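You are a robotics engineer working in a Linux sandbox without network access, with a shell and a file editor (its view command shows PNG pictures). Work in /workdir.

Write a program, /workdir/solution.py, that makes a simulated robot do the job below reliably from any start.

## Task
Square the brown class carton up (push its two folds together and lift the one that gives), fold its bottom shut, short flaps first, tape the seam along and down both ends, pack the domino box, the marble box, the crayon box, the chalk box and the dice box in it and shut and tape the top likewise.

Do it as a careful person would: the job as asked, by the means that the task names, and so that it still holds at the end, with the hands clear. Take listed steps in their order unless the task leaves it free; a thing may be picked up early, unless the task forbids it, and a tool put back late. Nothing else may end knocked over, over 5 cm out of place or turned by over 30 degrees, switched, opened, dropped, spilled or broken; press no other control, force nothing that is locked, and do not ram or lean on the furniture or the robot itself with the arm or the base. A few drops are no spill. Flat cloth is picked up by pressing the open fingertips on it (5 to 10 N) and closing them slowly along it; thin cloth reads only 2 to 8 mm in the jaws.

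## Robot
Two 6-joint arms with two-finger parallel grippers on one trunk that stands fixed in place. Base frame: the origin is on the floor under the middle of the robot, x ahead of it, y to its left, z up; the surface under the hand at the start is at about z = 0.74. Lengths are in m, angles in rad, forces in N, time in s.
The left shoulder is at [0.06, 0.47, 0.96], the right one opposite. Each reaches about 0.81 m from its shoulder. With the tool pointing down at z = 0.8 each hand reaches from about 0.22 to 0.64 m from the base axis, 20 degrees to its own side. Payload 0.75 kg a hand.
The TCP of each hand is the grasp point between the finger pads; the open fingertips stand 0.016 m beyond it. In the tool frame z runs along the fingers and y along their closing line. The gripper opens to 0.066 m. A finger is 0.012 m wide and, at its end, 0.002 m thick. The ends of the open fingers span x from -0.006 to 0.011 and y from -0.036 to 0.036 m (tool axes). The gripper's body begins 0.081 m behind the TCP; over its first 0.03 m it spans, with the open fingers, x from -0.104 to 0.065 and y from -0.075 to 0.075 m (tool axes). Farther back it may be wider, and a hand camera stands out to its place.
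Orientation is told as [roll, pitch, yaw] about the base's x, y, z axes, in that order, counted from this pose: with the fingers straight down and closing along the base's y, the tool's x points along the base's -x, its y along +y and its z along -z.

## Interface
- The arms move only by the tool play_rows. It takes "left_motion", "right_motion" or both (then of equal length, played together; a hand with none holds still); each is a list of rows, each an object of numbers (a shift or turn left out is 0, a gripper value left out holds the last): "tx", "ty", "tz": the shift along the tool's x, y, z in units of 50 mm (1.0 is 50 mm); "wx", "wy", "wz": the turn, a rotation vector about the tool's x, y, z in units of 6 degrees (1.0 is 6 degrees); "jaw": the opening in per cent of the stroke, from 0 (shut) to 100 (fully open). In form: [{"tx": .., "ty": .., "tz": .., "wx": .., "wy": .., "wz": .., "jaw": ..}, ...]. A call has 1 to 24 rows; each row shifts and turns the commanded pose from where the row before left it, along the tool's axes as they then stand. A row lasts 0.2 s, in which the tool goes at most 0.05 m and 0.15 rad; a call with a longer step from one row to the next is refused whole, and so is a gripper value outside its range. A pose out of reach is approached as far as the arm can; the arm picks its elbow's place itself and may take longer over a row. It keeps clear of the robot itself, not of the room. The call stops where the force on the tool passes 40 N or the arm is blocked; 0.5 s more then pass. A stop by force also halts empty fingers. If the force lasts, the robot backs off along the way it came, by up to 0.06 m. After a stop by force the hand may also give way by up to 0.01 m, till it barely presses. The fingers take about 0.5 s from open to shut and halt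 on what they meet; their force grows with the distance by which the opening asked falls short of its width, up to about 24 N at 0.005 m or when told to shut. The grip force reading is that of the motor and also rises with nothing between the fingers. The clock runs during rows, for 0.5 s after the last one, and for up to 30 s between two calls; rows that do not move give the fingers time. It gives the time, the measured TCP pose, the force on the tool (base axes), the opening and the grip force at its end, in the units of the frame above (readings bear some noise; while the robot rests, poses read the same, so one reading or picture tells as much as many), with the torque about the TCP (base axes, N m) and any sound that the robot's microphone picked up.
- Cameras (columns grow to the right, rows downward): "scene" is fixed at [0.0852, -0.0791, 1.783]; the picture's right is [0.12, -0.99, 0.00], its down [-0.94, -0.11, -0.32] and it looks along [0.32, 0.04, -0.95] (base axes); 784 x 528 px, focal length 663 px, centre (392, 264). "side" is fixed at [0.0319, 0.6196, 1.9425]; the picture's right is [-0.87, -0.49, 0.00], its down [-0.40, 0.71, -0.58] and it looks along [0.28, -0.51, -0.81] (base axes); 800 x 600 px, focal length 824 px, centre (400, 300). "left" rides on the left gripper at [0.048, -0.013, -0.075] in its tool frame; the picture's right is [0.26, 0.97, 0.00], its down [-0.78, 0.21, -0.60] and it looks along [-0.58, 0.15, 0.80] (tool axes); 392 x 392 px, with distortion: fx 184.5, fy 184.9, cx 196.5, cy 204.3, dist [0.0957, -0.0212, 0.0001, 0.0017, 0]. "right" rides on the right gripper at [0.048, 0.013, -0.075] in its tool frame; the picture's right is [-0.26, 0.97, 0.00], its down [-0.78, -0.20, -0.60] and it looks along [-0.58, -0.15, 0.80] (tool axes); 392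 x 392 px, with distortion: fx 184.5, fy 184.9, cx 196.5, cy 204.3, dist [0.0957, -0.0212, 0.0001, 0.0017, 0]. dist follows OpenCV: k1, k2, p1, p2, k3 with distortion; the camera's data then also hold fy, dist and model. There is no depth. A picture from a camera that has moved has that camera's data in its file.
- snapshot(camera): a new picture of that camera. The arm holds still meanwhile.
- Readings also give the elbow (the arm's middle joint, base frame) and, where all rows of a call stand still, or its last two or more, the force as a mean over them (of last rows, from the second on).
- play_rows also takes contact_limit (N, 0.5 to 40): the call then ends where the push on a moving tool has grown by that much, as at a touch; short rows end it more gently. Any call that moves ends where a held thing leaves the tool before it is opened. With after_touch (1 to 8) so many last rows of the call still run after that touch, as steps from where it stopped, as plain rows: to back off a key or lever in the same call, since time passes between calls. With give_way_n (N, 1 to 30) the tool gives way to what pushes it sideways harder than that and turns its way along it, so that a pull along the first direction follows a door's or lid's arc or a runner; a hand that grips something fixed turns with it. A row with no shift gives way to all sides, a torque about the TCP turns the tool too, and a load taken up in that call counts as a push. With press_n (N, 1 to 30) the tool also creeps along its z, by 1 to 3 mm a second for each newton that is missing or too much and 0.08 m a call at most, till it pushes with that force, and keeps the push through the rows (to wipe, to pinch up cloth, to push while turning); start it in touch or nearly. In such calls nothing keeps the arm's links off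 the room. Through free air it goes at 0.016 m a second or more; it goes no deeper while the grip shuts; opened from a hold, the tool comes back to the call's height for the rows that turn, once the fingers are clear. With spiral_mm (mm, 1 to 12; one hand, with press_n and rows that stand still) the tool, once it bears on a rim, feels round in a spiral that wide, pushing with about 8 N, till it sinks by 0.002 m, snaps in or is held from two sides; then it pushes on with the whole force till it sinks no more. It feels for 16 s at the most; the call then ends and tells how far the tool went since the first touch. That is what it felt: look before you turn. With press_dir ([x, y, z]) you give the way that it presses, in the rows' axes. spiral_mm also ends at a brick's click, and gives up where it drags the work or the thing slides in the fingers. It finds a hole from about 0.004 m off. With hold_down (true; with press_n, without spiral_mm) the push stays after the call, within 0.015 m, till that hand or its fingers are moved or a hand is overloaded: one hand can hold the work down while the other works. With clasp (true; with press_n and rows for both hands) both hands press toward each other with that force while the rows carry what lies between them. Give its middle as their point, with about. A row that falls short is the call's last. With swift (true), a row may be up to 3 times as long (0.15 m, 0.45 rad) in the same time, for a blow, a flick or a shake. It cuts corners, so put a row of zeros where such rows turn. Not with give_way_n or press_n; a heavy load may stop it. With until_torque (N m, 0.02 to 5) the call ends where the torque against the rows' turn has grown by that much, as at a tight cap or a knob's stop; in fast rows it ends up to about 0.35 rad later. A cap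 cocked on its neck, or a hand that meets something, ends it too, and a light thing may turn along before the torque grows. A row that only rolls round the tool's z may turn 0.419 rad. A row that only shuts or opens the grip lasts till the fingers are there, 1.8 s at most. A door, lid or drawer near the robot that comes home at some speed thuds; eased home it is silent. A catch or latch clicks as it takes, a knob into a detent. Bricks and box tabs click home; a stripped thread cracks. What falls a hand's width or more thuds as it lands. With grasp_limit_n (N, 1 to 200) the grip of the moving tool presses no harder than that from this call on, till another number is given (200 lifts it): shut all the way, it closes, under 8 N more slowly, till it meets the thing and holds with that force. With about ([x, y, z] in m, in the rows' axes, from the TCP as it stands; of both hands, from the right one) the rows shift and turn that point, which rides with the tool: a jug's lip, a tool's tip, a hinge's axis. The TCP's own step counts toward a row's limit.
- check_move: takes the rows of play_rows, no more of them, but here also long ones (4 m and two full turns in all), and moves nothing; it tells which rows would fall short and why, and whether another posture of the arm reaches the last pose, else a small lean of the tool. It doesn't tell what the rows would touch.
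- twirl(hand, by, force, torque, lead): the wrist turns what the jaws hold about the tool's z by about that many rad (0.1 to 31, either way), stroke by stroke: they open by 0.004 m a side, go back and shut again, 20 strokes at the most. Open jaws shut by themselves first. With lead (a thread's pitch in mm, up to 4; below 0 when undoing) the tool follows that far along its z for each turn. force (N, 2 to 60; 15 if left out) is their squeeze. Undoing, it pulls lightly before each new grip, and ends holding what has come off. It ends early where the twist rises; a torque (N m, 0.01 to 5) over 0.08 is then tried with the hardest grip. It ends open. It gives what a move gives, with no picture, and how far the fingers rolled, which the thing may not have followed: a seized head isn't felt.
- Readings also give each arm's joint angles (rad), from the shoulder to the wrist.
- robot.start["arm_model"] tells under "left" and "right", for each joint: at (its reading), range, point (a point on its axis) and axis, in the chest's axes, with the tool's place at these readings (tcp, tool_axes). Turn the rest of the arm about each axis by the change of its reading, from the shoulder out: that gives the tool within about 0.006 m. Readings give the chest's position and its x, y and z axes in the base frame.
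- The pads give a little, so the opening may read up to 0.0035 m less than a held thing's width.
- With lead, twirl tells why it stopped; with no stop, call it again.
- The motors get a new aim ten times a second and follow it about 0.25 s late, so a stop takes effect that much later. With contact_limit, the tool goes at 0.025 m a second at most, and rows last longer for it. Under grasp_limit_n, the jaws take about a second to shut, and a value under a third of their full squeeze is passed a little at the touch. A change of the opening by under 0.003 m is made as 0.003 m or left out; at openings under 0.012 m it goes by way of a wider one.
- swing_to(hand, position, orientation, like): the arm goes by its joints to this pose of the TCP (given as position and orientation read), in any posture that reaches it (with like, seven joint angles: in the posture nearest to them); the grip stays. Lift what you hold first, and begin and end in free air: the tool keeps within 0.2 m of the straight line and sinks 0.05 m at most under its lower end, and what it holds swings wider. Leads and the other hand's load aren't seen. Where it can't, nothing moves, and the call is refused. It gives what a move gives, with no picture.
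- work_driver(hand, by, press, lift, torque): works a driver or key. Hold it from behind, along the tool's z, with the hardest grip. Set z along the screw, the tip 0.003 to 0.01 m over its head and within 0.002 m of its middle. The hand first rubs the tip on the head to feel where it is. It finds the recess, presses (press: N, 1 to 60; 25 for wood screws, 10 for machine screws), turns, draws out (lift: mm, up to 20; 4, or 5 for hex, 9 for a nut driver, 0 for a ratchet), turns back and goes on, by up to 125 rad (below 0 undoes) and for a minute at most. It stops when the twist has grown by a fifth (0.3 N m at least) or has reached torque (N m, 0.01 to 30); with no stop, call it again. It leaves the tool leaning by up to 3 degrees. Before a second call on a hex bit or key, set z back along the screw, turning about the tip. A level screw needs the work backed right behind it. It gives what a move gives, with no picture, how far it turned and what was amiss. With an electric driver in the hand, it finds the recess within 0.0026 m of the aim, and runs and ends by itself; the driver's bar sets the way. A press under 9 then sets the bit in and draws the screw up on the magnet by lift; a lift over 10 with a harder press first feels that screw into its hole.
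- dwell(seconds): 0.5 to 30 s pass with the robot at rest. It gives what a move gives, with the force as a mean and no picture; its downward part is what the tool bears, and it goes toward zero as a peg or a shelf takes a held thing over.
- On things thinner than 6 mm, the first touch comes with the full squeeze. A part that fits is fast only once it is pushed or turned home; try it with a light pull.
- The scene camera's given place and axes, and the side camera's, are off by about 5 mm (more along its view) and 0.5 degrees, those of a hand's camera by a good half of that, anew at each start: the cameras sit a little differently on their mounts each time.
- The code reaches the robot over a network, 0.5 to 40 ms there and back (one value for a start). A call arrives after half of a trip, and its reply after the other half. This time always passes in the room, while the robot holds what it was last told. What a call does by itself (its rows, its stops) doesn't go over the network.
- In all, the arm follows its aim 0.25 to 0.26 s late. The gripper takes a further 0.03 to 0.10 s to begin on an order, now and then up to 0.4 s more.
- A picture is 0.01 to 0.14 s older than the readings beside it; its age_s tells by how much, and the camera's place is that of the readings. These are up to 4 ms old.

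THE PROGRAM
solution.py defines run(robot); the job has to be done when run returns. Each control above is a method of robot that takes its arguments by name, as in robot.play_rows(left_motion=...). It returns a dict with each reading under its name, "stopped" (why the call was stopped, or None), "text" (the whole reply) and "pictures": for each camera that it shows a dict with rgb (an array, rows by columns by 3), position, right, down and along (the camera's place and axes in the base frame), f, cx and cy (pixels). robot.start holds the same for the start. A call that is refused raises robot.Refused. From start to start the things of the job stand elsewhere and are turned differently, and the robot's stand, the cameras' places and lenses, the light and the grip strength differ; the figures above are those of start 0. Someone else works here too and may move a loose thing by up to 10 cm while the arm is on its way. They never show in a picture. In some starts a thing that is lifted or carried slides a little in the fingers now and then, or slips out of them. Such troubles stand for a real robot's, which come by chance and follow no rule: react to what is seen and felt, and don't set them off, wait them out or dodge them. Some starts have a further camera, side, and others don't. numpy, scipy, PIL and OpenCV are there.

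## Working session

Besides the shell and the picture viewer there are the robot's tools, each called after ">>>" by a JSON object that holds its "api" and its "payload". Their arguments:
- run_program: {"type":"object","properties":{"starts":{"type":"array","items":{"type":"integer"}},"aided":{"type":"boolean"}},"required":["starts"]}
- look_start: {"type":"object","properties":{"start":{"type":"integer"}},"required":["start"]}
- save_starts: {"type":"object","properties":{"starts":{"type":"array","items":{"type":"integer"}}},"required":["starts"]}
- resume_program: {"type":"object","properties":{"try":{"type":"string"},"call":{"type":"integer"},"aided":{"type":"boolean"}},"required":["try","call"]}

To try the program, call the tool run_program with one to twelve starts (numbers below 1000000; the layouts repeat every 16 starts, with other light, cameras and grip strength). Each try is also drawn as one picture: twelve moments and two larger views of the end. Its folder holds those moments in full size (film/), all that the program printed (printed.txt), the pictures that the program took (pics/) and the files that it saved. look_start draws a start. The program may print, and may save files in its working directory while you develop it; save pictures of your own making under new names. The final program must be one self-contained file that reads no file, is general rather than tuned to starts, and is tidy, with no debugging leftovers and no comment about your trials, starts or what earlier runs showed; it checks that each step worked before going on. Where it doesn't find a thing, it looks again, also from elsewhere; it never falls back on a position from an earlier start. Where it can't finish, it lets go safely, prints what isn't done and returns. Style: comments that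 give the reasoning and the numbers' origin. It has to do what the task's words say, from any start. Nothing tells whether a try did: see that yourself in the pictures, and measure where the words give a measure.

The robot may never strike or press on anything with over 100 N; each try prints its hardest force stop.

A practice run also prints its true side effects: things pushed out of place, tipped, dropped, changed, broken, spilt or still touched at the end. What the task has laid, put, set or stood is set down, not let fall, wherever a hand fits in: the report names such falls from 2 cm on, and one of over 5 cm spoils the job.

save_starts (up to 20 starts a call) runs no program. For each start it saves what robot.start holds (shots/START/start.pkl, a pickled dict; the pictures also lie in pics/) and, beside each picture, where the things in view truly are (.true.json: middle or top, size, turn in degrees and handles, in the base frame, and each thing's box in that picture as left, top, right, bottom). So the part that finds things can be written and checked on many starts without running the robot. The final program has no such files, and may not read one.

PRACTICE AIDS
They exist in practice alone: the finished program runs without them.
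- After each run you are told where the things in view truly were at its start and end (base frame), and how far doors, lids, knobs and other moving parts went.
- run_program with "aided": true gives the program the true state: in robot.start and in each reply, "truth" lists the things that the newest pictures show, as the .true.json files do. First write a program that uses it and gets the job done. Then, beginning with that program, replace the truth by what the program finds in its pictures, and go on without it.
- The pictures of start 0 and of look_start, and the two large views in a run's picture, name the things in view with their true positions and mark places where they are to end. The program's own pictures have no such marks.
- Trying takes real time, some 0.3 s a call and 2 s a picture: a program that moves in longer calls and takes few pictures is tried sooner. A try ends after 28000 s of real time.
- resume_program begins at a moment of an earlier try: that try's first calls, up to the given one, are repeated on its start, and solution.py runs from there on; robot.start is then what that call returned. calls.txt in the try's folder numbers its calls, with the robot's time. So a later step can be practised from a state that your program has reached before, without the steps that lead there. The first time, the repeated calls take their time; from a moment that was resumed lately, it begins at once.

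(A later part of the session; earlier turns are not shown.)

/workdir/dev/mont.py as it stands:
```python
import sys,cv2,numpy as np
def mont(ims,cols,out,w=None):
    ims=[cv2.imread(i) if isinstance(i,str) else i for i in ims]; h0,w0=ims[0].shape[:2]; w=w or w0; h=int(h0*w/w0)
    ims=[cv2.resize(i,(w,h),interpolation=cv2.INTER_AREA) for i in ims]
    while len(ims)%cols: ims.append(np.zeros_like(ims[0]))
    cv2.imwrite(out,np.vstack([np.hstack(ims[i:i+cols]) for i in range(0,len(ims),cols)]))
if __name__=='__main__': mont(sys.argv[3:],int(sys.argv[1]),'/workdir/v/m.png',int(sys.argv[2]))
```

View /workdir/v/m.png

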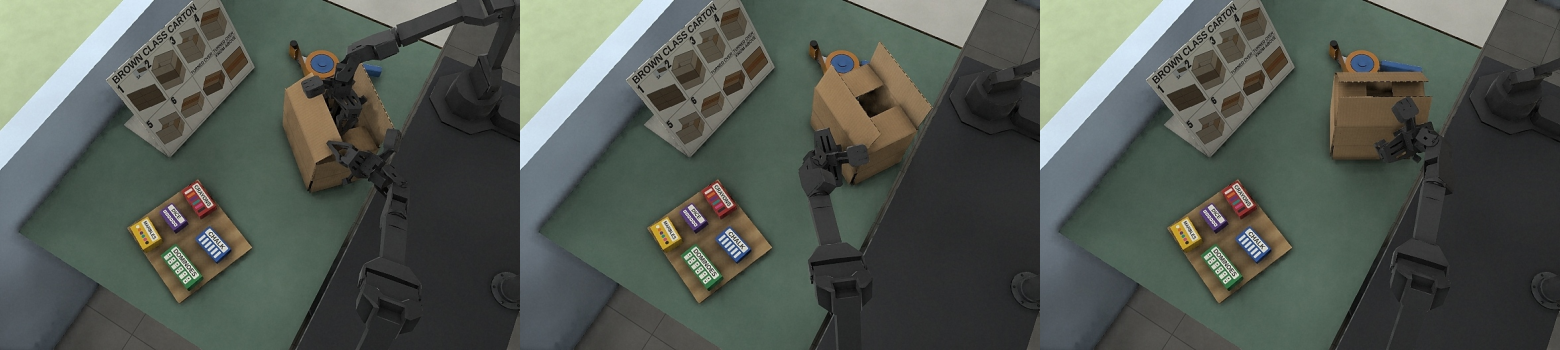

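```bash
cd /workdir; for p in "0 271 286" "1 223 237" "12 247 261" "2 237 252" "2 173 188"; do set -- $p; echo "-- $1"; awk -v a=$2 -v b=$3 '$1>=a && $1<=b' runs/096_start$1/log.txt | cut -c1-150 | sed 's/ q \[.*//; s/rot \[[^]]*\]//; s/t=[0-9.]* //; s/    ~//' ; done; sed -n 100,158p src/20_things.py
```

```text
-- 0
271  l at [ 0.396 -0.007  1.047] miss [ 0  0 -5]  bias [0 0 0] F [0 0 1] w 0.0000
272  l at [ 0.388 -0.049  0.999] miss [ 2 -3  3]  bias [ 0  0 -4] F [-2  3  0] w 0.0000
273  l at [ 0.39  -0.051  1.001] miss [0 0 1]  bias [ 2 -2 -2] F [-2  3  0] w 0.0000
274  l at [ 0.389 -0.066  0.988] miss [0 0 0]  bias [ 2 -2 -2] F [-2  3  1] w 0.0000
275  l at [ 0.383 -0.078  0.982] miss [-8 -2 -3]  bias [ 2 -2 -2] F [-2  3  2] w 0.0000
276  l at [ 0.377 -0.087  0.973] miss [-10  -2  -7]  bias [-5 -4 -4] F [0 3 5] w 0.0000
277  r at [ 0.364 -0.21   1.015] miss [ 2 -2 10]  bias [0 0 0] F [ 0  0 -2] w 0.0655
278  l at [ 0.363 -0.1    0.961] miss [ -1   5 -13]  bias [-12  -6 -10] F [ 2  1 11] w 0.0000
279  l at [ 0.362 -0.098  0.955] miss [  0   3 -16]  bias [-13  -2 -10] F [ 4 -3 11] w 0.0000
280  l at [ 0.36  -0.097  0.95 ] miss [  2   2 -11]  bias [-13   1 -14] F [2 0 9] w 0.0000
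281  l at [ 0.359 -0.098  0.948] miss [ 3  3 -9]  bias [-13   1 -22] F [ 1  2 16] w 0.0000
282  l at [ 0.359 -0.098  0.949] miss [  3   3 -10]  bias [-11   3 -22] F [ 2  0 16] w 0.0000
283  l at [ 0.359 -0.097  0.95 ] miss [  2   2 -11]  bias [ -9   5 -22] F [ 2 -2 16] w 0.0000
284  r at [ 0.222 -0.624  1.115] miss [-2  4  5]  bias [0 0 0] F [ 1 -1  2] w 0.0655
285 fit C(0.370,-0.178 y-41.8 c90 L90 R90 N-13 F90) 0.922 0.037
285       truth C(0.363,-0.177 y-41.8 c92 L90 R90 N-11 F90) err [ 7. -1.] 0.1
286  r at [ 0.304 -0.313  1.111] miss [-2  3 -1]  bias [0 0 0] F [2 1 1] w 0.0655
-- 1
223  l at [ 0.403 -0.003  1.036] miss [-2  0  6]  bias [0 0 0] F [0 1 0] w 0.0000
224  l at [ 0.391 -0.046  0.992] miss [ 3 -2 10]  bias [-2  0  5] F [-3  2  0] w 0.0000
225  l at [ 0.394 -0.048  0.998] miss [1 1 3]  bias [ 1 -2 12] F [-2  3 -1] w 0.0000
226  l at [ 0.396 -0.049  1.002] miss [-1  1 -1]  bias [ 2 -1 15] F [-1  2  0] w 0.0000
227  l at [ 0.394 -0.062  0.992] miss [-1  0 -4]  bias [ 2 -1 15] F [-3  3 -1] w 0.0000
228  l at [ 0.395 -0.062  0.988] miss [-3  0  0]  bias [ 1 -1 12] F [-4  3 -1] w 0.0000
229  l at [ 0.385 -0.075  0.985] miss [-6 -2 -6]  bias [ 1 -1 12] F [0 0 2] w 0.0000
230  l at [ 0.379 -0.082  0.972] miss [-8 -2 -6]  bias [-3 -2  7] F [2 0 6] w 0.0000
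231  r at [ 0.37  -0.209  1.014] miss [ 1 -2 11]  bias [0 0 0] F [-1  0 -2] w 0.0660
232  l at [ 0.372 -0.089  0.96 ] miss [ -5  -1 -12]  bias [-9 -4  2] F [ 2  0 11] w 0.0000
233  l at [ 0.368 -0.091  0.949] miss [ -2   0 -10]  bias [-13  -5   2] F [ 2  1 11] w 0.0000
234  l at [ 0.367 -0.092  0.95 ] miss [ -2   1 -11]  bias [-15  -5  -2] F [ 0  3 13] w 0.0000
235  r at [ 0.227 -0.624  1.113] miss [-7  4  7]  bias [0 0 0] F [ 1 -1  0] w 0.0660
236 fit C(0.378,-0.174 y-40.8 c90 L90 R90 N-16 F90) 0.863 0.027
236       truth C(0.376,-0.176 y-41.3 c91 L90 R90 N-11 F90) err [1. 2.] 0.6
237  r at [ 0.311 -0.313  1.106] miss [-2  4  2]  bias [0 0 0] F [1 0 0] w 0.0660
-- 12
248  l at [ 0.406 -0.016  1.035] miss [0 0 7]  bias [0 0 0] F [1 0 2] w 0.0000
249  l at [ 0.4   -0.059  0.996] miss [ 1 -2  6]  bias [0 0 5] F [-2  2  0] w 0.0000
250  l at [ 0.403 -0.062  0.999] miss [-1  1  2]  bias [ 1 -2 10] F [-2  2  0] w 0.0000
251  l at [ 0.399 -0.076  0.987] miss [1 0 2]  bias [ 1 -2 10] F [-2  2  0] w 0.0000
252  l at [ 0.393 -0.088  0.982] miss [-6 -3 -4]  bias [ 1 -2 10] F [0 2 2] w 0.0000
253  l at [ 0.386 -0.097  0.972] miss [-6 -2 -5]  bias [-4 -4  7] F [-2  4  5] w 0.0000
254  r at [ 0.382 -0.224  1.018] miss [-1  1  7]  bias [0 0 0] F [1 1 0] w 0.0655
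255  l at [ 0.379 -0.106  0.96 ] miss [ -4   1 -12]  bias [-9 -6  3] F [ 0  2 10] w 0.0000
256  l at [ 0.378 -0.107  0.952] miss [ -4   2 -13]  bias [-12  -5   3] F [ 3 -2  9] w 0.0000
257  l at [ 0.377 -0.107  0.949] miss [ -2   1 -10]  bias [-15  -3  -4] F [ 2  0 11] w 0.0000
258  l at [ 0.376 -0.107  0.949] miss [ -2   2 -10]  bias [-15  -3  -7] F [ 4 -1 15] w 0.0000
259  r at [ 0.226 -0.623  1.121] miss [-6  3 -1]  bias [0 0 0] F [ 1 -1  2] w 0.0655
260 fit C(0.383,-0.184 y-38.5 c90 L90 R90 N-13 F90) 0.822 0.022
260       truth C(0.377,-0.183 y-39.4 c90 L90 R90 N-10 F90) err [ 6. -1.] 0.9
261  r at [ 0.323 -0.323  1.115] miss [-1  3 -5]  bias [0 0 0] F [-1  1  1] w 0.0655
-- 2
237  l at [ 0.401 -0.009  1.036] miss [-2 -1  6]  bias [0 0 0] F [0 0 1] w 0.0000
238  l at [ 0.392 -0.052  0.994] miss [ 2 -3  8]  bias [-1 -1  5] F [-2  3  0] w 0.0000
239  l at [ 0.396 -0.055  1.   ] miss [-2  0  2]  bias [ 0 -4 11] F [-2  3  0] w 0.0000
240  l at [ 0.394 -0.069  0.987] miss [-2 -1  1]  bias [ 0 -4 11] F [-2  3  0] w 0.0000
241  l at [ 0.387 -0.081  0.981] miss [-8 -3 -2]  bias [ 0 -4 11] F [-2  4  2] w 0.0000
242  l at [ 0.382 -0.089  0.973] miss [-11  -4  -7]  bias [-6 -6  9] F [2 3 5] w 0.0000
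243  r at [ 0.371 -0.211  1.02 ] miss [-1 -2  7]  bias [0 0 0] F [ 0  0 -2] w 0.0656
244  l at [ 0.37  -0.101  0.961] miss [ -3   3 -14]  bias [-15  -9   4] F [ 3  0 12] w 0.0000
245  l at [ 0.368 -0.1    0.953] miss [ -2   1 -14]  bias [-17  -7   4] F [ 3 -1 11] w 0.0000
246  l at [ 0.362 -0.101  0.949] miss [  4   2 -11]  bias [-19  -6   0] F [ 1  0 11] w 0.0000
247  l at [ 0.361 -0.102  0.949] miss [  5   3 -10]  bias [-19  -6  -4] F [ 4  0 14] w 0.0000
248  l at [ 0.361 -0.102  0.948] miss [ 5  3 -9]  bias [-15  -3  -4] F [ 1  0 14] w 0.0000
249  l at [ 0.361 -0.102  0.949] miss [  5   3 -10]  bias [-11  -1  -4] F [ 3 -2 14] w 0.0000
250  r at [ 0.225 -0.621  1.119] miss [-5  1  1]  bias [0 0 0] F [ 1 -1  1] w 0.0656
251 fit C(0.371,-0.179 y-37.6 c90 L90 R90 N-11 F90) 0.913 0.019
251       truth C(0.368,-0.177 y-38.3 c90 L90 R90 N-10 F90) err [ 3. -1.] 0.7
252  r at [ 0.313 -0.317  1.116] miss [ 1  3 -5]  bias [0 0 0] F [0 0 1] w 0.0656
-- 2
173  r at [ 0.367 -0.203  1.062] miss [ 2  2 -1]  bias [0 0 0] F [-2 -2  0] w 0.0660
174  r at [ 0.368 -0.173  1.012] miss [-4 -3 -6]  bias [ 2  2 -1] F [0 0 1] w 0.0660
175  r at [ 0.366 -0.174  1.007] miss [-2 -2 -1]  bias [-1 -1 -6] F [0 0 0] w 0.0660
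176  r at [ 0.363 -0.163  0.98 ] miss [-2  0 -1]  bias [-1 -1 -6] F [0 0 1] w 0.0660
177  r at [ 0.362 -0.161  0.927] miss [-1 -2 -6]  bias [-1 -1 -6] F [0 1 4] w 0.0660
178  r at [ 0.361 -0.16   0.921] miss [ 0 -2  0]  bias [ -2  -2 -10] F [1 1 4] w 0.0660
180  l at [ 0.385 -0.02   0.98 ] miss [ -8 -10   8]  bias [0 0 0] F [1 4 2] w 0.0656
181  l at [ 0.378 -0.027  0.981] miss [ 0 -2  8]  bias [-6 -8  7] F [0 3 0] w 0.0656
182  l at [ 0.376 -0.031  0.986] miss [1 2 3]  bias [ -7 -10  13] F [-1  2  1] w 0.0656
183  l at [ 0.376 -0.031  0.985] miss [1 2 3]  bias [-6 -8 15] F [ 0  2 -2] w 0.0656
184  l at [ 0.376 -0.031  0.986] miss [1 2 3]  bias [-6 -8 15] F [0 3 0] w 0.0656
185  l at [ 0.376 -0.031  0.985] miss [1 1 4]  bias [-5 -7 18] F [ 0  0 -1] w 0.0660
186  l at [ 0.377 -0.031  0.987] miss [0 2 1]  bias [-4 -6 21] F [ 1  0 -1] w 0.0660
187  l at [ 0.375 -0.032  0.988] miss [2 3 1]  bias [-4 -6 21] F [ 0 -1 -1] w 0.0000
187 SNAG shut the bottom and tape one half of it the left hand has no flap in its fingers pinch:1353 < crease_far_flap:1675 < fold_far_flap:1692 < shu
188 == snag C(0.368,-0.190 y-30.4 c88 L102 R94 N-9 F-7) l miss [2 3 1] F [ 0 -1 -1] w 0.0000 r miss [-1  0  3] F [0 1 3] w 0.0660
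    def hinge(self, wall):
        """The middle of a flap's hinge, the way out of the carton there and the hinge's direction."""
        across, sign = way(self.yaw + self.corner), 1 if wall in ('right', 'far') else -1
        if wall in ENDS:      # the short flaps hang a card's thickness lower, to go under the long ones
            return self.at(sign * LENGTH / 2, z=-0.004), sign * np.cross(across, Z), across
        return self.at(0) + sign * WIDTH / 2 * across, sign * self.n, self.u

    def on_flap(self, wall, angle, radius, along=0.0, off=0.0):
        """A point of a flap bent in by `angle`, lifted off its outer face by `off`."""
        hinge, out, axis = self.hinge(wall)
        return hinge + along * axis + radius * (Z * cos(angle) - out * sin(angle)) + off * (out * cos(angle) + Z * sin(angle))

    def corners(self):
        across = WIDTH / 2 * way(self.yaw + self.corner)
        return np.array([self.at(u * LENGTH / 2) + n * across for u, n in ((-1, -1), (1, -1), (1, 1), (-1, 1))])

    def edge(self, wall, radius):
        """The line across an upper flap at this distance from its hinge."""
        half = (WIDTH if wall in ENDS else LENGTH) / 2 - 0.003
        return self.on_flap(wall, self.flaps[wall], radius) + np.outer((-half, half), self.hinge(wall)[2])

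    def shape(self):
        """Each wall down to the table, the upper flaps, and the bottom once that is shut."""
        upper = self.corners()
        lower = upper + Z * (TABLE - self.rim)
        walls = [np.array([upper[i], upper[i - 1], lower[i], lower[i - 1]]) for i in range(4)]
        flaps = [np.vstack([self.edge(wall, 0), self.edge(wall, FLAP)]) for wall in self.flaps]
        return walls + flaps + [lower] * (self.rim < RIM_ON_FLAPS - 0.04)

    def pose(self):
        return self.at(0, z=-WALL / 2), turn(Z, self.yaw)

    def edge_toward(self, direction, height):
        """The upright edge that lies most nearly this way, in the axes of the pose."""
        local = direction @ turn(Z, self.yaw)
        return np.array([np.copysign(LENGTH / 2, local[0]), np.copysign(WIDTH / 2, local[1]), height])

    def footprint(self):
        return outline(self.corners() + Z * (TABLE - self.rim))

    def block(self):
        """The room that it takes with its flaps up and spread."""
        return Block(self.at(0, z=FLAP), self.yaw, LENGTH + 0.02, WIDTH + 0.05)

    def holds(self, place):
        return all(np.abs((place - self.middle) @ turn(Z, self.yaw))[:2] < (LENGTH / 2, WIDTH / 2))

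    def toward(self, goal, part):
        def mix(a, b):
            return a + part * (b - a)
        return Carton(mix(self.middle, goal.middle), mix(self.yaw, goal.yaw), mix(self.rim, goal.rim),
                      mix(self.corner, goal.corner), {wall: mix(self.flaps[wall], goal.flaps[wall]) for wall in goal.flaps})

    def nearby(self, reach=0.06, swing=20):
        """This carton at places around its own, the nearest first."""
        shifts, turns = np.arange(-reach, reach + 0.001, 0.01), np.arange(-swing, swing + 1, 5)
        grid = sorted(itertools.product(shifts, shifts, turns), key=lambda g: np.hypot(g[0], g[1]) + abs(g[2]) / 500)
        return (replace(self, middle=self.middle + (x, y, 0), yaw=self.yaw + yaw) for x, y, yaw in grid)
```

```bash
cd /workdir; sed -n 1,135p src/32_eyes.py
```

```text
# ---------------------------------------------------------------- seeing
# Hue, its tolerance, and the least and most saturation, once a camera's cast is taken out by the table's colour.
COLOURS = {'table': (147, 45, 0.1, 0.42), 'card': (35, 18, 0.25, 0.75), 'domino': (138, 22, 0.42, 1), 'marble': (48, 9, 0.62, 1),
           'crayon': (0, 14, 0.5, 1), 'chalk': (218, 14, 0.38, 1), 'dice': (266, 18, 0.33, 1)}
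TABLE_RGB = np.float32([0.81, 1, 0.895])


def moved(pose, change):
    """A pose after a shift and a turn (a rotation vector), both in its own axes."""
    return pose[0] + pose[1] @ change[:3], pose[1] @ Rotation.from_rotvec(change[3:]).as_matrix()


def compose(pose, local):
    return pose[0] + pose[1] @ local[0], pose[1] @ local[1]


def climb(score, start, steps, halvings=5):
    """Step each value either way for as long as that pays, then halve the steps."""
    best, most = np.array(start, float), score(start)
    for scale in 0.5 ** np.arange(halvings):
        before = -np.inf
        while most > before:
            before, origin = most, best
            for move in [*np.diag(steps) * scale, *np.diag(steps) * -scale, None]:
                tried = best + (best - origin if move is None else move)      # at last, on along a ridge
                if (found := score(tried)) > most:
                    best, most = tried, found
    return best, most


class View:
    """A picture without its lens's distortion, and the pose of its camera (right, down, along).
    A shape is a list of convex solids, each given by its corners."""

    def __init__(self, picture, pose, gains=None):
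        self.pose, self.size = pose, picture['rgb'].shape[1::-1]
        self.lens = np.array([[picture['f'], 0, picture['cx'] - 0.5], [0, picture.get('fy', picture['f']), picture['cy'] - 0.5], [0, 0, 1]])
        rgb = cv2.undistort(np.float32(picture['rgb']) / 255, self.lens, np.float64(picture.get('dist', [0] * 5)))
        self.gains = self.balance(rgb) if gains is None else gains
        self.rgb = cv2.GaussianBlur(rgb, (0, 0), 0.7) * self.gains
        self.hue, self.saturation, self.value = cv2.split(cv2.cvtColor(self.rgb, cv2.COLOR_RGB2HSV))

    def balance(self, rgb):
        """The gains for red, green and blue that give the table its usual colour."""
        window, mask, _ = self.stencil([cuboid(np.array([0.42, -0.15, TABLE]), 0, (0.4, 0.9, 0))])
        seen = rgb[window][mask > 0]
        table = np.median(seen[(seen[:, 1] > 1.06 * seen[:, 0]) & (seen[:, 1] > 0.9 * seen[:, 2]) & (seen[:, 1] > 0.2)], axis=0)
        return TABLE_RGB * table[1] / table

    def colour(self, *names):
        found = np.zeros(self.hue.shape, bool)
        for hue, within, least, most in map(COLOURS.get, names):
            found |= (np.abs(near_angle(self.hue - hue, 0)) < within) & (self.saturation > least) & (self.saturation <= most)
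        return np.float32(found & (self.value > 0.08))

    def white(self):
        return np.float32((self.saturation < 0.2) & (self.value > 0.5)) * (1 - self.colour('table'))

    def pixels(self, points, pose=None):
        position, axes = pose or self.pose
        seen = (points - position) @ axes @ self.lens.T
        return seen[..., :2] / np.maximum(seen[..., 2:], 0.01)

    def point(self, pixel, z):
        ray = self.pose[1] @ np.linalg.solve(self.lens, (*pixel, 1))
        return self.pose[0] + ray * (z - self.pose[0][2]) / ray[2]

    def stencil(self, shape):
        """The shape's outline, filled in: the part of the picture that holds it, its mask there, and its whole area."""
        solids = [np.clip(self.pixels(solid), -300, 1100) for solid in shape]
        low, high = np.int32(np.vstack(solids).min(axis=0)) - 1, np.int32(np.vstack(solids).max(axis=0)) + 2
        mask = np.zeros((high - low)[::-1], np.uint8)
        for solid in solids:
            cv2.fillConvexPoly(mask, cv2.convexHull(np.int32(16 * (solid - low))), 1, shift=4)
        (left, top), (right, bottom) = np.clip([low, high], 0, self.size)
        return np.s_[top:bottom, left:right], mask[top - low[1]:, left - low[0]:][:bottom - top, :right - left], cv2.countNonZero(mask)

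    def mask(self, shape):
        whole, (window, mask, _) = np.zeros(self.hue.shape, np.float32), self.stencil(shape)
        whole[window] = mask
        return whole

    def cover(self, evidence, shape):
        """The sum of the evidence within the shape's outline, and the area of that."""
        window, mask, area = self.stencil(shape)
        return float((evidence[window] * mask).sum()), area

    @cached_property
    def edges(self):
        """Where the brightness changes, from 0 to 1."""
        shade = np.log(self.value + 0.05)
        return cv2.GaussianBlur(np.hypot(*np.gradient(shade)).clip(0, 0.1) / 0.1, (0, 0), 1.2)

    def trace(self, line):
        """How many pixels of edge there are along a line."""
        pixels = np.float32(np.linspace(*self.pixels(line), 30))[None]
        return cv2.remap(self.edges, pixels, None, cv2.INTER_LINEAR).mean() * np.linalg.norm(pixels[0, 0] - pixels[0, -1])

    def misfit(self, evidence, shape):
        """What speaks against the shape within its outline and for it just outside, as a share of its area."""
        inside = self.mask(shape)
        around = cv2.dilate(inside, np.ones((31, 31))) - inside
        return ((evidence < 0) * inside + (evidence > 0) * around).sum() / max(inside.sum(), 1)

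    def blobs(self, colour, z):
        """Where the larger patches of a colour are, if they are at this height."""
        _, _, stats, middles = cv2.connectedComponentsWithStats(np.uint8(cv2.dilate(self.colour(colour), np.ones((3, 3)))))
        return [self.point(middle, z) for middle, area in zip(middles[1:], stats[1:, cv2.CC_STAT_AREA]) if area > 60]

    def rim(self, shape):
        """Pixels at which card borders on the table, of those patches of card that lie mostly in the shape."""
        count, labels = cv2.connectedComponents(cv2.morphologyEx(np.uint8(self.colour('card')), cv2.MORPH_OPEN, np.ones((3, 3))))
        inside = np.bincount(labels.ravel(), self.mask(shape).ravel()) / np.bincount(labels.ravel())
        card = np.uint8((inside > 0.4)[labels] & (labels > 0))
        table = cv2.dilate(cv2.erode(self.colour('table'), np.ones((3, 3))), np.ones((9, 9)))
        return np.argwhere((card - cv2.erode(card, np.ones((3, 3)))) * table)[:, ::-1]

    def beyond(self, pixels, shape, pose):
        """How far these pixels lie outside the shape's outline, seen from this pose."""
        distances = []
        for solid in shape:
            corners = self.pixels(solid, pose)
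            corners = corners[cv2.convexHull(np.float32(corners), returnPoints=False)[:, 0]]
            sides = np.roll(corners, -1, axis=0) - corners
            normals = sides[:, ::-1] * (1, -1) / np.linalg.norm(sides, axis=1)[:, None]
            distances.append(((pixels[:, None] - corners) * normals).sum(axis=2).max(axis=1))
        return np.min(distances, axis=0)


def match(sights, shape, starts, steps, bonus=lambda values: 0):
    """The values for which shape(values) covers most evidence in some (view, evidence), and the share of the
    outline that the best of those views speaks for."""
    def score(values):
```

```bash
cd /workdir; sed -n 135,390p src/32_eyes.py
```

```text
    def score(values):
        solids = shape(values)
        return sum(view.cover(evidence, solids)[0] for view, evidence in sights) + bonus(values)

    ends = [climb(score, start, steps, 2) for start in sorted(starts, key=score, reverse=True)[:3]]
    if not ends:
        return None, 0.0
    best, _ = climb(score, max(ends, key=lambda end: end[1])[0], np.divide(steps, 2), 4)
    return best, max(np.divide(*view.cover(evidence >= 1, shape(best))) for view, evidence in sights)


FINGER_CORNERS = np.array([(0.0095, -FINGER, TIP), (0.0095, FINGER, TIP)])      # the ones that a hand's camera sees best


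def finger_corners(views, mount):
    """The pixels of the open fingertips' corners. In the mean of several views the card is behind them, and redder."""
    red, found = np.mean([view.rgb[..., 0] for view in views], axis=0), []
    for corner in FINGER_CORNERS:
        pixel, along_end, along_finger = views[0].pixels(corner - [(0, 0, 0), (0.01, 0, 0), (-0.002, -0.1 * corner[1], 0.01)], mount)
        left, top = np.int32(pixel) - 24
        window = np.uint8(255 * red[top:top + 48, left:left + 48])
        dark = np.argwhere(cv2.threshold(window, 0, 1, cv2.THRESH_BINARY_INV | cv2.THRESH_OTSU)[1])[:, ::-1] + (left, top)
        out = unit(unit(pixel - along_end) + unit(pixel - along_finger))
        found.append(dark[np.argsort(dark @ out)[-3:]].mean(axis=0) + 1.5 * out)      # blur rounds the corner off
    return np.array(found)


def calibrate(blank, scene, shots, mounts):
    """Fit the outline of the flat carton in the scene and in each hand's (view, joints). Returns the carton, the scene
    camera's pose, and for each hand the offsets of its joints and the pose of its camera in the tool."""
    tips = {hand: finger_corners([view for view, _ in shots[hand]], mounts[hand]) for hand in HANDS}
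    # What each value is likely to be off by: the carton, the cameras as the task tells it, and 3 degrees a joint.
    camera = np.array([0.005, 0.005, 0.01] + [np.radians(0.5)] * 3)
    spread = np.concatenate([(0.05, 0.05, 10), camera] + [np.full(6, np.radians(3)), 0.6 * camera] * 2)

    def unpack(values):
        shift, lens, *arms = np.split(values * spread, np.arange(3, 33, 6))
        flat = Blank(blank.middle + level(shift), blank.yaw + shift[2])
        return flat, moved(scene.pose, lens), dict(zip(HANDS, arms[::2])), {hand: moved(mounts[hand], arm) for hand, arm in zip(HANDS, arms[1::2])}

    def cameras(values):
        flat, fixed, offsets, riding = unpack(values)
        return flat.shape(), riding, [(scene, fixed)] + [(view, compose(forward(hand, joints + offsets[hand]), riding[hand]))
                                                          for hand in HANDS for view, joints in shots[hand]]

    def misses(values):
        shape, riding, posed = cameras(values)
        return np.concatenate([values] + [view.beyond(rim, shape, pose) / 1.5 for (view, pose), rim in zip(posed, rims)] + [
            (shots[hand][0][0].pixels(FINGER_CORNERS, riding[hand]) - tips[hand]).ravel() for hand in HANDS])

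    values = np.zeros(len(spread))
    for loss in 'soft_l1', 'cauchy':
        shape, _, posed = cameras(values)
        for view, pose in posed:
            view.pose = pose if view is not scene else view.pose
        rims = [rim[::max(1, len(rim) // 40)] for rim in (view.rim(shape) for view, _ in posed)]
        fit = least_squares(misses, values, loss=loss, ftol=1e-4, max_nfev=40)
        values = fit.x
    return *unpack(values), 1.5 * np.median(np.abs(fit.fun[len(values):]))


def viewpoints(hand, target, count, above=0.88):
    """Postures from which the hand's camera sees the target over its fingertips, as unlike each other as can be."""
    sight, eye = frame(np.array([-0.43, -0.15 * MIRROR[hand], 0.8]), X), np.array([0.048, 0.013 * MIRROR[hand], -0.075])
    postures = []
    for tilt, side, roll in itertools.product((10, 25, 40), range(0, 360, 45), range(0, 360, 45)):
        axes = frame(lean(way(side), tilt), way(roll)) @ sight.T
        pose = target - 0.34 * lean(way(side), tilt) - axes @ eye, axes
        hull = hand_points(pose, STROKE)
        if reach(hand, [pose]) > 0.015 and hull[:, 2].min() > above and hull[:, 0].max() < 0.58 and pose[0][0] > 0.25:
            postures.append(inverse(hand, pose))
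    chosen = sorted(postures, key=lambda q: np.abs(q - inverse(hand, PARKED[hand])).max())[:1]
    while len(chosen) < min(count, len(postures)):
        # The nearer a joint is to the shoulder, the more it moves the hand.
        chosen.append(max(postures, key=lambda q: np.linalg.norm((q - chosen) * (2, 2, 2, 1, 1.5, 0.6), axis=1).min()))
    return chosen


SEARCH = np.arange(-0.12, 0.121, 0.04)       # someone may have moved a thing by 10 cm


class Eyes:
    """Finds the things of the job by laying their outlines over the pictures. What is grey, as the arms are, counts
    neither for nor against a thing, so that it may be partly hidden."""

    def __init__(self, arms, things):
        self.arms, self.things = arms, things
        self.fixed, self.mounts, self.gains = None, {}, {}       # the scene camera's pose, the hand cameras', and their balance
        self.latest = None, None

    def view(self, camera='scene'):
        if camera == 'scene' and self.latest[0] is self.arms.reply:
            return self.latest[1]       # nothing has been done since
        picture = self.arms.call('snapshot', camera=camera)['pictures'][camera]
        pose = np.array(picture['position']), frame(np.array(picture['along']), np.array(picture['right']))
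        if camera in HANDS:
            position, axes = self.arms.read_pose(camera)
            mount = self.mounts.setdefault(camera, ((pose[0] - position) @ axes, axes.T @ pose[1]))
            pose = compose(self.arms.pose(camera), mount)
        view = View(picture, self.fixed if self.fixed and camera == 'scene' else pose, self.gains.get(camera))
        self.gains[camera], self.latest = view.gains, (self.arms.reply if camera == 'scene' else None, view)
        return view

    def tour(self, hand, postures):
        """Views from these postures, the nearest first, with the joints as they were."""
        postures, shots = list(postures), []
        while postures:
            postures.sort(key=lambda q: np.abs(q - self.arms.joints(hand)).max())
            self.arms.travel({hand: forward(hand, postures.pop(0))}, {hand: 100})
            shots.append((self.view(hand), self.arms.joints(hand)))
        self.arms.travel({hand: PARKED[hand]})
        return shots

    def search(self, what, find, hand, near, above=0.88):
        """find(views) gives a thing or None. The scene camera is asked first, and then the hand looks from two sides."""
        views = [self.view()]
        found = find(views)
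        if found is None and hand:
            found = find(views + [view for view, _ in self.tour(hand, viewpoints(hand, near, 3, above))])
        if found is None:
            raise Snag(f'{what} is not to be seen')
        return found

    def calibrate(self):
        """The joints' readings are off by up to 7 degrees, which puts the tape gun's roller 3 cm from where it is read.
        The offsets do not change, and eight views of the flat carton from each hand give them to about 0.3 degrees."""
        for _ in range(3):
            blank = self.blank()
            shots = {hand: self.tour(hand, viewpoints(hand, blank.at(WIDTH / 2), 8)) for hand in HANDS}
            if np.linalg.norm(self.blank().footprint() - blank.footprint(), axis=1).max() > 0.008:
                continue        # it has been moved meanwhile
            blank, fixed, offsets, mounts, miss = calibrate(blank, self.view(), shots, self.mounts)
            note('calibrated', blank, miss, *[np.degrees(offsets[hand]) for hand in HANDS], *[mounts[hand][0] * 1000 for hand in HANDS])
            if miss < 1:
                self.fixed, self.mounts, self.latest = fixed, mounts, (None, None)
                for hand in HANDS:
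                    self.arms.offsets[hand] += offsets[hand]
                return
        raise Snag('the cameras and the arms do not agree')

    def blank(self):
        def find(views):
            starts = itertools.product(np.arange(0.28, 0.58, 0.05), np.arange(-0.4, 0.05, 0.05), range(-130, -49, 16))
            values, share = match([(view, view.colour('card') - view.colour('table')) for view in views],
                                  lambda v: Blank(level(v), v[2]).shape(), starts, (0.02, 0.02, 6))
            note('blank', values, share)
            return Blank(level(values), values[2]) if share > 0.8 else None

        return self.search('the flat carton', find, 'right', np.array([0.42, -0.25, TABLE]))

    def card(self, view):
        """The evidence for the carton. The board and the reel are brown too, and count for nothing."""
        brown = [solid for name in ('board', 'reel') if name in self.things for solid in self.things[name].shape()]
        card = view.colour('card')
        return card * (1 - view.mask(brown) if brown else 1) - np.maximum(view.colour('table'), 0.5 * (1 - card) * (view.value > 0.42))

    def fits(self, views, thing, share):
        misfit = min(view.misfit(self.card(view), thing.shape()) for view in views)
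        note('fit', thing, share, misfit)
        return thing if share > 0.45 and misfit < 0.1 else None

    def tube_in(self, views, guess):
        def tube(values):
            return Blank(level(values), values[2], max(values[3], 1))

        starts = [(*guess.middle[:2] + (x, y), guess.yaw + yaw, corner) for x in SEARCH for y in SEARCH for yaw in (-20, 0, 20) for corner in (5, 45)]
        values, share = match([(view, self.card(view)) for view in views], lambda v: tube(v).shape(), starts, (0.015, 0.015, 6, 8))
        return self.fits(views, tube(values), share)

    def tube(self, guess):
        return self.search('the opened carton', lambda views: self.tube_in(views, guess), 'right', guess.at(0.05), 0.96)

    def carton_in(self, views, guess):
        """First the walls are placed, then each flap is tried at all angles. Its free edge shows even in front of card."""
        def carton(values):
            return Carton(level(values), values[2], guess.rim, values[3], dict(zip(guess.flaps, values[4:])))

        def bonus(values):
            """In pixels; a flap that is 20 degrees from where it is expected costs about two rows of them."""
            tried = carton(values)
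            return sum(4 * view.trace(tried.edge(wall, FLAP)) for view in views for wall in tried.flaps) - 12 * np.abs(values[4:] - flaps).sum()

        sights, flaps = [(view, self.card(view)) for view in views], np.array(list(guess.flaps.values()), float)
        starts = [(*guess.middle[:2] + (x, y), guess.yaw + yaw, guess.corner) for x in SEARCH for y in SEARCH for yaw in range(-75, 76, 25)]
        values, _ = match(sights, lambda v: carton([*v, *flaps]).shape(), starts, (0.015, 0.015, 6, 8))
        values, picks = np.append(values, flaps), np.eye(8)[4:]
        for _ in range(2):
            starts = [values + pick * (angle - values @ pick) for pick in picks for angle in range(-40, 111, 10)]
            values, share = match(sights, lambda v: carton(v).shape(), [values] + starts, (0.004, 0.004, 2, 3, 6, 6, 6, 6), bonus)
        if max(values[6:]) > 75 or guess.rim == RIM_ON_BOTTOM:
            # A long flap that is down, above or below, keeps the corners square, and with less left open the fit is closer.
            flaps = np.where((values[4:] > 75) & (max(values[6:]) > 75), 90, values[4:])
            place, share = match(sights, lambda v: carton([*v, 90, *flaps]).shape(), [values[:3]], (0.004, 0.004, 2))
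            values = [*place, 90, *flaps]
        return self.fits(views, carton(values), share)

    def carton(self, guess):
        hand = 'right' if self.arms.aim['right'] is PARKED['right'] else None
        return self.search('the carton', lambda views: self.carton_in(views, guess), hand, guess.at(0), guess.rim + FLAP + 0.04)

    @staticmethod
    def gun_in(views, near=None):
        """Its handle and hub are blue as the chalk box is, but it is on the right."""
        height = TABLE + GUN_THICK / 2

        def gun(values):
            return Gun(level(values) + Z * height, values[2])

        spots = [spot for view in views for spot in view.blobs('chalk', height) if 0.15 < spot[0] < 0.8 and -0.95 < spot[1] < -0.3]
        starts = [(*(spot - back * way(yaw))[:2], yaw) for spot in spots for yaw in range(-75, 76, 15) for back in (0, 0.13)]
        values, share = match([(view, view.colour('chalk') - view.colour('table', 'card')) for view in views],
                              lambda v: gun(v).shape(), starts + ([(*near.handle[:2], near.yaw)] if near else []), (0.01, 0.01, 6))
        note('gun', values, share)
        return gun(values) if share > 0.7 else None

    def gun(self):
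        return self.search('the tape gun', self.gun_in, 'right', np.array([0.45, -0.56, TABLE]))

    @staticmethod
    def box_in(views, name, floor, where, near=None):
        """The box whose foot is at the height floor(place), at a place that where(place) allows. Its label is white."""
        size = BOXES[name]

        def box(values):
            return Block(level(values) + Z * (floor(level(values)) + size[2]), values[2], *size)

        spots = [spot for view in views for spot in view.blobs(name, near.top[2] if near else TABLE + size[2]) if where(spot)]
        starts = [(*spot[:2], yaw) for spot in spots for yaw in range(0, 180, 20)] + ([(*near.top[:2], near.yaw)] if near else [])
        sights = [(view, view.colour(name) + 0.4 * view.white() - 0.6 * view.colour('card', 'table')) for view in views]
        values, share = match(sights, lambda v: box(v).shape(), starts, (0.008, 0.008, 8))
        note('box', name, values, share)
        return box(values) if share > 0.1 else None

    @staticmethod
    def board_in(views, boxes, blank):
        """The board is brown as the carton is, and the boxes stand on it."""
        def board(values):
            return Block(level(values) + Z * (TABLE + BOARD[2]), values[2], *BOARD)

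        sights = [(view, (view.colour('card') + view.mask([box.shape()[0] for box in boxes])).clip(0, 1) * (1 - view.mask(blank.shape()))
                   - view.colour('table')) for view in views]
        middle = np.mean([box.top for box in boxes], axis=0)
        values, share = match(sights, lambda v: board(v).shape(), [(*middle[:2], yaw) for yaw in range(0, 180, 15)], (0.015, 0.015, 6))
        note('board', values, share)
        return board(values) if share > 0.6 else None

    def goods(self, blank):
        def find(views):
            found = {name: self.box_in(views, name, lambda place: TABLE + BOARD[2], lambda place: 0.2 < place[0] < 0.8 and -0.2 < place[1] < 0.7)
                     for name in BOXES}
            found['board'] = all(found.values()) and self.board_in(views, list(found.values()), blank)
            return found if all(found.values()) else None

        return self.search('one of the boxes', find, 'left', np.array([0.48, 0.2, TABLE]))
```

```bash
cd /workdir; f() { awk -v a=$2 -v b=$3 '$1>=a && $1<=b' runs/096_start$1/log.txt | cut -c1-170 | sed 's/ q \[.*//; s/t=[0-9.]* //; s/    ~//; s/w 0.0[0-9]*//; s/  */ /g' ; }; echo "-- 3"; f 3 75 112 | grep -v "^[0-9]* l " | head -50;  echo "-- 5"; f 5 60 96; grep -E "box|board" runs/096_start5/log.txt | tail -6
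```

```text
-- 3
75 r at [ 0.36 -0.308 0.781] miss [-3 -5 -5] rot [-1 1 0] bias [0 0 0] F [ 2 -1 2] 
76 r at [ 0.357 -0.31 0.775] miss [ 1 -2 1] rot [0 0 0] bias [-3 -4 -4] F [0 0 2] 
77 r at [ 0.356 -0.312 0.774] miss [ 1 -1 2] rot [0 0 0] bias [-2 -6 -4] F [1 0 0] 
78 r at [ 0.356 -0.313 0.77 ] miss [1 0 0] rot [0 0 0] bias [-2 -6 -4] F [ 0 -1 1] 
79 r at [ 0.356 -0.313 0.766] miss [2 0 0] rot [0 0 0] bias [-2 -6 -4] F [0 0 2] 
80 r at [ 0.356 -0.313 0.763] miss [2 0 1] rot [0 0 0] bias [-2 -6 -4] F [0 0 2] 
81 r at [ 0.356 -0.313 0.762] miss [ 1 1 -2] rot [0 0 0] bias [-2 -6 -4] F [-5 -3 10] 
83 down [0.494 0.125 0.758] [-3.4 3.8 6.1] [ 0.357 -0.313 0.762] [-3.9 -2.6 11.4]
84 r at [ 0.355 -0.314 0.762] miss [2 1 5] rot [0 0 0] bias [-2 -6 -4] F [ 1 1 -1] 
85 r at [ 0.352 -0.314 0.762] miss [5 1 5] rot [ 0 -1 0] bias [ 0 -5 0] F [ 0 0 -2] 
86 r at [ 0.354 -0.313 0.765] miss [3 1 2] rot [ 0 -1 0] bias [ 4 -4 4] F [ 1 0 -1] 
87 r at [ 0.356 -0.313 0.767] miss [1 0 0] rot [0 0 0] bias [ 6 -3 5] F [ 0 0 -2] 
88 r at [ 0.361 -0.308 0.769] miss [-1 2 -2] rot [0 1 0] bias [ 6 -3 5] F [ 0 -1 -1] 
88 push (-2.868 9.100 0.001 0.758) (0.600 -0.600 -0.002 0.769)
89 r at [ 0.364 -0.299 0.773] miss [-3 0 -6] rot [0 1 0] bias [ 5 -3 3] F [-1 -1 1] 
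89 push (-2.613 8.900 0.001 0.758) (1.367 0.900 0.001 0.773)
90 r at [ 0.365 -0.294 0.768] miss [-1 1 -1] rot [0 0 0] bias [ 3 -2 -1] F [-2 -2 1] 
90 push (-2.565 9.600 0.001 0.758) (2.105 1.300 -0.000 0.768)
91 r at [ 0.366 -0.286 0.767] miss [0 0 0] rot [0 0 0] bias [ 2 -2 -2] F [-2 -1 2] 
91 push (-3.385 8.400 0.001 0.758) (1.789 2.200 0.000 0.767)
92 r at [ 0.369 -0.28 0.767] miss [0 1 0] rot [0 0 0] bias [ 2 -2 -2] F [-2 -2 1] 
92 push (-3.452 9.500 0.001 0.758) (2.668 1.300 -0.001 0.767)
93 r at [ 0.373 -0.28 0.766] miss [-2 8 1] rot [1 0 0] bias [ 2 -2 -2] F [-4 -7 3] 
93 push (-2.949 7.200 0.001 0.758) (8.048 3.200 -0.007 0.766)
94 r at [ 0.373 -0.28 0.766] miss [ 0 14 1] rot [1 0 0] bias [-1 -1 -1] F [ -6 -12 8] 
94 push (-4.846 10.700 0.002 0.758) (13.780 7.500 -0.013 0.766)
95 r at [ 0.37 -0.278 0.768] miss [ 8 11 12] rot [ 1 -2 0] bias [-1 -1 -1] F [-2 -7 -2] 
96 r at [ 0.374 -0.265 0.794] miss [4 0 0] rot [0 0 0] bias [ 1 -1 7] F [ 0 0 -2] 
97 r at [ 0.378 -0.264 0.808] miss [1 1 0] rot [0 0 0] bias [ 3 -2 7] F [ 0 0 -2] 
98 r at [ 0.381 -0.26 0.821] miss [0 2 0] rot [0 0 0] bias [ 4 -2 7] F [ 0 -1 -1] 
99 r at [ 0.382 -0.256 0.834] miss [1 2 0] rot [0 0 0] bias [ 4 -2 8] F [ 0 0 -2] 
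100 r at [ 0.385 -0.249 0.847] miss [0 2 0] rot [0 0 0] bias [ 4 -1 8] F [ 0 -1 -2] 
101 r at [ 0.386 -0.242 0.86 ] miss [ 1 1 -1] rot [0 0 0] bias [ 3 -1 9] F [ 0 1 -2] 
102 r at [ 0.39 -0.235 0.87 ] miss [0 2 0] rot [0 0 0] bias [ 4 -1 9] F [ 1 1 -2] 
103 r at [ 0.393 -0.224 0.882] miss [ 0 1 -2] rot [0 0 0] bias [4 0 9] F [ 0 0 -2] 
104 r at [ 0.397 -0.214 0.894] miss [ 0 1 -4] rot [0 0 0] bias [ 3 -1 9] F [-1 0 -1] 
105 r at [ 0.401 -0.205 0.905] miss [-1 2 -6] rot [-1 1 0] bias [ 3 -1 8] F [-2 0 0] 
106 r at [ 0.404 -0.195 0.914] miss [ 0 3 -8] rot [0 0 0] bias [ 2 -2 8] F [-2 -1 0] 
107 r at [ 0.407 -0.183 0.921] miss [ 1 3 -8] rot [0 0 0] bias [ 1 -2 7] F [-2 -2 0] 
108 r at [ 0.412 -0.172 0.926] miss [ 0 4 -8] rot [0 0 0] bias [ 1 -3 7] F [-2 -2 0] 
109 r at [ 0.416 -0.158 0.93 ] miss [ 1 3 -8] rot [0 0 0] bias [ 0 -2 7] F [-1 -2 0] 
110 r at [ 0.42 -0.144 0.934] miss [ 1 2 -9] rot [0 0 0] bias [ 0 -2 7] F [-1 -2 -1] 
111 r at [ 0.425 -0.13 0.935] miss [ 0 2 -8] rot [0 0 0] bias [ 1 -1 7] F [-2 -3 -1] 
112 r at [ 0.429 -0.117 0.937] miss [ 2 2 -9] rot [0 0 0] bias [ 1 -1 7] F [-3 -1 0] 
-- 5
60 l at [ 0.399 -0.041 0.836] miss [ 1 -6 9] rot [-2 0 0] bias [0 0 0] F [-2 4 0] 
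60 r at [ 0.501 -0.489 0.844] miss [ 3 -2 2] rot [0 0 0] bias [0 0 0] F [-2 0 0] 
61 l at [ 0.402 -0.045 0.771] miss [-2 -2 4] rot [-1 0 0] bias [0 0 0] F [-1 0 1] 
61 r at [ 0.505 -0.488 0.778] miss [-1 -4 -2] rot [-1 0 0] bias [0 0 0] F [0 1 1] 
62 l at [ 0.398 -0.044 0.766] miss [ 1 -3 9] rot [-1 0 0] bias [-2 -2 3] F [ 1 -2 0] 
62 r at [ 0.504 -0.489 0.774] miss [ 0 -3 1] rot [0 0 0] bias [-1 -3 -2] F [0 0 1] 
63 l at [ 0.398 -0.044 0.765] miss [ 2 -3 11] rot [-1 0 0] bias [-1 -4 10] F [ 1 -2 -1] 
63 r at [ 0.504 -0.492 0.774] miss [0 0 2] rot [0 0 0] bias [-1 -5 -1] F [0 0 1] 
64 l at [ 0.399 -0.045 0.765] miss [ 1 -3 4] rot [0 0 0] bias [-1 -4 10] F [-1 2 0] 
64 r at [ 0.505 -0.493 0.772] miss [-1 1 -3] rot [0 0 0] bias [-1 -5 -1] F [1 0 1] 
65 l at [ 0.4 -0.045 0.765] miss [-1 -2 1] rot [0 0 0] bias [-1 -4 10] F [ 1 -2 0] 
65 r at [ 0.504 -0.493 0.768] miss [ 0 1 -1] rot [0 0 0] bias [-1 -5 -1] F [1 0 2] 
66 l at [ 0.401 -0.046 0.766] miss [-2 -1 -3] rot [0 0 0] bias [-1 -4 10] F [0 0 1] 
66 r at [ 0.505 -0.495 0.766] miss [ 0 3 -2] rot [1 0 0] bias [-1 -5 -1] F [ 0 -1 2] 
67 l at [ 0.401 -0.046 0.763] miss [-1 -1 -3] rot [0 0 0] bias [-1 -4 10] F [-1 2 1] 
67 r at [ 0.505 -0.494 0.763] miss [-1 3 -3] rot [0 0 0] bias [-1 -5 -1] F [-2 -1 5] 
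68 l at [ 0.401 -0.046 0.762] miss [-2 -1 -5] rot [0 0 0] bias [-1 -4 10] F [-3 3 4] 
68 down [ 0.401 -0.046 0.762] [-2.9 2.7 3.9] [ 0.505 -0.494 0.763] [-2.2 -0.2 4.7]
69 r at [ 0.504 -0.494 0.764] miss [0 2 5] rot [0 0 0] bias [-1 -5 -1] F [2 0 1] 
70 r at [ 0.502 -0.493 0.764] miss [2 2 5] rot [ 0 -1 0] bias [-1 -4 3] F [ 0 0 -1] 
71 r at [ 0.501 -0.492 0.765] miss [3 0 4] rot [ 0 -1 0] bias [ 1 -2 7] F [3 0 0] 
72 r at [ 0.503 -0.493 0.768] miss [1 1 1] rot [0 0 0] bias [ 3 -2 10] F [ 2 -1 -2] 
73 l at [ 0.401 -0.047 0.762] miss [-1 -1 -5] rot [0 0 0] bias [-1 -4 10] F [-4 4 8] 
73 r at [ 0.502 -0.484 0.767] miss [0 0 1] rot [0 0 0] bias [ 3 -2 10] F [ 3 -1 -2] 
73 push (-5.182 8.500 0.000 0.762) (1.323 -1.900 0.000 0.767)
74 l at [ 0.401 -0.046 0.762] miss [-1 -1 -5] rot [0 0 0] bias [-2 -4 10] F [-2 5 7] 
74 r at [ 0.503 -0.478 0.77 ] miss [-2 0 -1] rot [0 0 0] bias [ 3 -2 11] F [ 3 -1 -1] 
74 push (-5.222 7.100 0.000 0.762) (1.272 -1.400 -0.001 0.770)
75 l at [ 0.401 -0.046 0.762] miss [-2 -1 -5] rot [0 0 0] bias [-3 -5 10] F [-3 5 5] 
75 r at [ 0.499 -0.473 0.769] miss [0 2 0] rot [0 0 0] bias [ 2 -3 10] F [ 2 -1 -2] 
75 push (-5.744 4.900 0.000 0.762) (1.793 -1.500 -0.002 0.769)
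76 l at [ 0.401 -0.046 0.762] miss [-2 -1 -5] rot [0 0 0] bias [-4 -5 10] F [-3 5 5] 
76 r at [ 0.498 -0.467 0.769] miss [ 0 2 -1] rot [0 0 0] bias [ 2 -2 9] F [ 4 -1 -2] 
76 push (-5.434 5.300 0.000 0.762) (2.085 -2.200 -0.002 0.769)
77 l at [ 0.401 -0.047 0.762] miss [-1 -1 -5] rot [0 0 0] bias [-5 -6 10] F [-3 4 4] 
77 r at [ 0.497 -0.463 0.768] miss [-1 5 0] rot [0 0 0] bias [ 3 -2 9] F [ 3 -2 -1] 
77 push (-4.610 4.300 0.000 0.762) (2.634 -1.200 -0.006 0.768)
78 l at [ 0.401 -0.046 0.761] miss [-1 -1 -4] rot [0 0 0] bias [-5 -6 10] F [-3 6 11] 
78 r at [ 0.497 -0.463 0.769] miss [-2 12 0] rot [0 0 1] bias [ 3 -2 9] F [ 4 -3 -1] 
78 push (-6.362 11.400 0.000 0.761) (3.980 -1.200 -0.012 0.769)
79 l at [ 0.401 -0.046 0.762] miss [-2 -1 -5] rot [0 0 0] bias [-6 -6 10] F [-3 6 8] 
79 r at [ 0.496 -0.462 0.769] miss [-3 18 -1] rot [0 0 1] bias [ 3 -2 9] F [ 4 -6 -2] 
79 push (-7.009 8.500 0.001 0.762) (6.711 -1.700 -0.018 0.769)
80 l at [ 0.401 -0.046 0.762] miss [-2 -1 -5] rot [0 0 0] bias [-7 -7 10] F [-1 4 8] 
80 r at [ 0.496 -0.462 0.769] miss [-4 25 0] rot [0 0 1] bias [ 4 -2 8] F [ 5 -7 -2] 
80 push (-4.117 8.500 0.000 0.762) (8.080 -2.200 -0.025 0.769)
81 l at [ 0.401 -0.046 0.762] miss [-2 -1 -5] rot [0 0 0] bias [-8 -7 10] F [-2 4 11] 
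81 r at [ 0.496 -0.462 0.769] miss [-6 31 0] rot [0 0 1] bias [ 5 -2 8] F [ 4 -9 -1] 
81 push (-4.209 11.200 0.001 0.762) (9.826 -1.200 -0.032 0.769)
82 l at [ 0.401 -0.046 0.762] miss [-2 -1 -5] rot [0 0 0] bias [-9 -8 10] F [-2 6 13] 
82 r at [ 0.496 -0.462 0.769] miss [-8 38 -1] rot [0 0 1] bias [ 6 -2 8] F [ 3 -12 -2] 
82 push (-5.886 12.700 0.001 0.762) (11.836 -1.700 -0.039 0.769)
83 r at [ 0.496 -0.461 0.781] miss [-9 37 0] rot [0 1 1] bias [ 6 -2 8] F [ 5 -12 -1] 
84 r at [ 0.493 -0.459 0.792] miss [-7 37 1] rot [0 0 0] bias [ 5 -2 10] F [ 2 -11 -2] 
85 r at [ 0.493 -0.457 0.808] miss [-7 37 -3] rot [0 0 0] bias [ 6 -1 14] F [ 3 -11 -1] 
86 r at [ 0.495 -0.451 0.825] miss [-9 35 -9] rot [0 0 0] bias [ 7 1 18] F [ 3 -10 0] 
87 r at [ 0.493 -0.444 0.841] miss [ -9 32 -14] rot [0 0 0] bias [ 6 1 20] F [ 3 -11 2] 
88 r at [ 0.492 -0.438 0.853] miss [ -9 32 -16] rot [0 0 0] bias [ 5 1 21] F [ 3 -9 2] 
89 r at [ 0.49 -0.43 0.866] miss [ -9 30 -19] rot [0 0 0] bias [ 4 2 22] F [ 4 -10 4] 
89 l at [ 0.402 -0.047 0.761] miss [ 1 -9 8] rot [-2 -1 0] bias [-9 -8 10] F [-7 15 11] 
90 r at [ 0.489 -0.426 0.88 ] miss [ -9 32 -23] rot [0 1 1] bias [ 3 2 23] F [ 2 -11 7] 
90 l at [ 0.407 -0.052 0.761] miss [ -2 -10 15] rot [-2 -1 0] bias [ -9 -14 15] F [-3 12 -2] 
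91 r at [ 0.487 -0.418 0.894] miss [ -9 31 -28] rot [0 1 0] bias [ 2 4 25] F [ 0 -11 10] 
91 l at [ 0.408 -0.06 0.762] miss [-2 -6 22] rot [-2 -1 0] bias [-10 -20 24] F [-2 8 -4] 
92 r at [ 0.486 -0.404 0.906] miss [-10 25 -30] rot [0 0 0] bias [ 0 5 26] F [ 2 -9 10] 
92 l at [ 0.406 -0.06 0.76 ] miss [ 0 -8 31] rot [-2 -1 0] bias [-11 -23 37] F [ 2 6 -1] 
93 r at [ 0.482 -0.387 0.916] miss [ -8 17 -31] rot [ 0 1 -1] bias [-2 5 26] F [ 6 -6 9] 
93 l at [ 0.406 -0.06 0.76 ] miss [ 0 -8 38] rot [-1 -1 0] bias [ -8 -20 40] F [ 6 1 -4] 
94 !! stopped in row 2 (left hand): the arm was blocked (hand on something outside); the commanded pose is now the measured one
94 r at [ 0.479 -0.381 0.921] miss [ -7 21 -30] rot [ 0 0 -1] bias [0 0 0] F [ 0 -1 1] 
94 l at [ 0.405 -0.059 0.76 ] miss [ 1 -9 46] rot [-1 -1 0] bias [0 0 0] F [-1 2 4] 
94 SNAG square the carton up stopped in row 2 (left hand): the arm was blocked (hand on something outside); the commanded pose is now the measured one square:1448
95 == snag B(0.439,-0.184 y-76.7 c65) l miss [0 0 0] F [-1 2 4] r miss [0 0 0] F [ 0 -1 1] w 0.0661
96 l at [ 0.405 -0.059 0.76 ] miss [0 0 0] rot [0 0 0] bias [0 0 0] F [-2 2 0] 
41 box domino [ 0.436  0.145 24.   ] 0.263
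41 box marble [ 0.546  0.222 15.   ] 0.322
41 box crayon [ 0.611  0.062 20.   ] 0.515
41 box chalk [ 0.474  0.053 27.5  ] 0.424
41 box dice [ 0.577  0.14  25.5  ] 0.404
41 board [  0.516   0.114 111.75 ] 0.915
```

```bash
cd /workdir; python3 dev/mont.py 2 700 runs/096_start5/shots/{0095,0106}_scene.jpg
```

```text
(no output)
```

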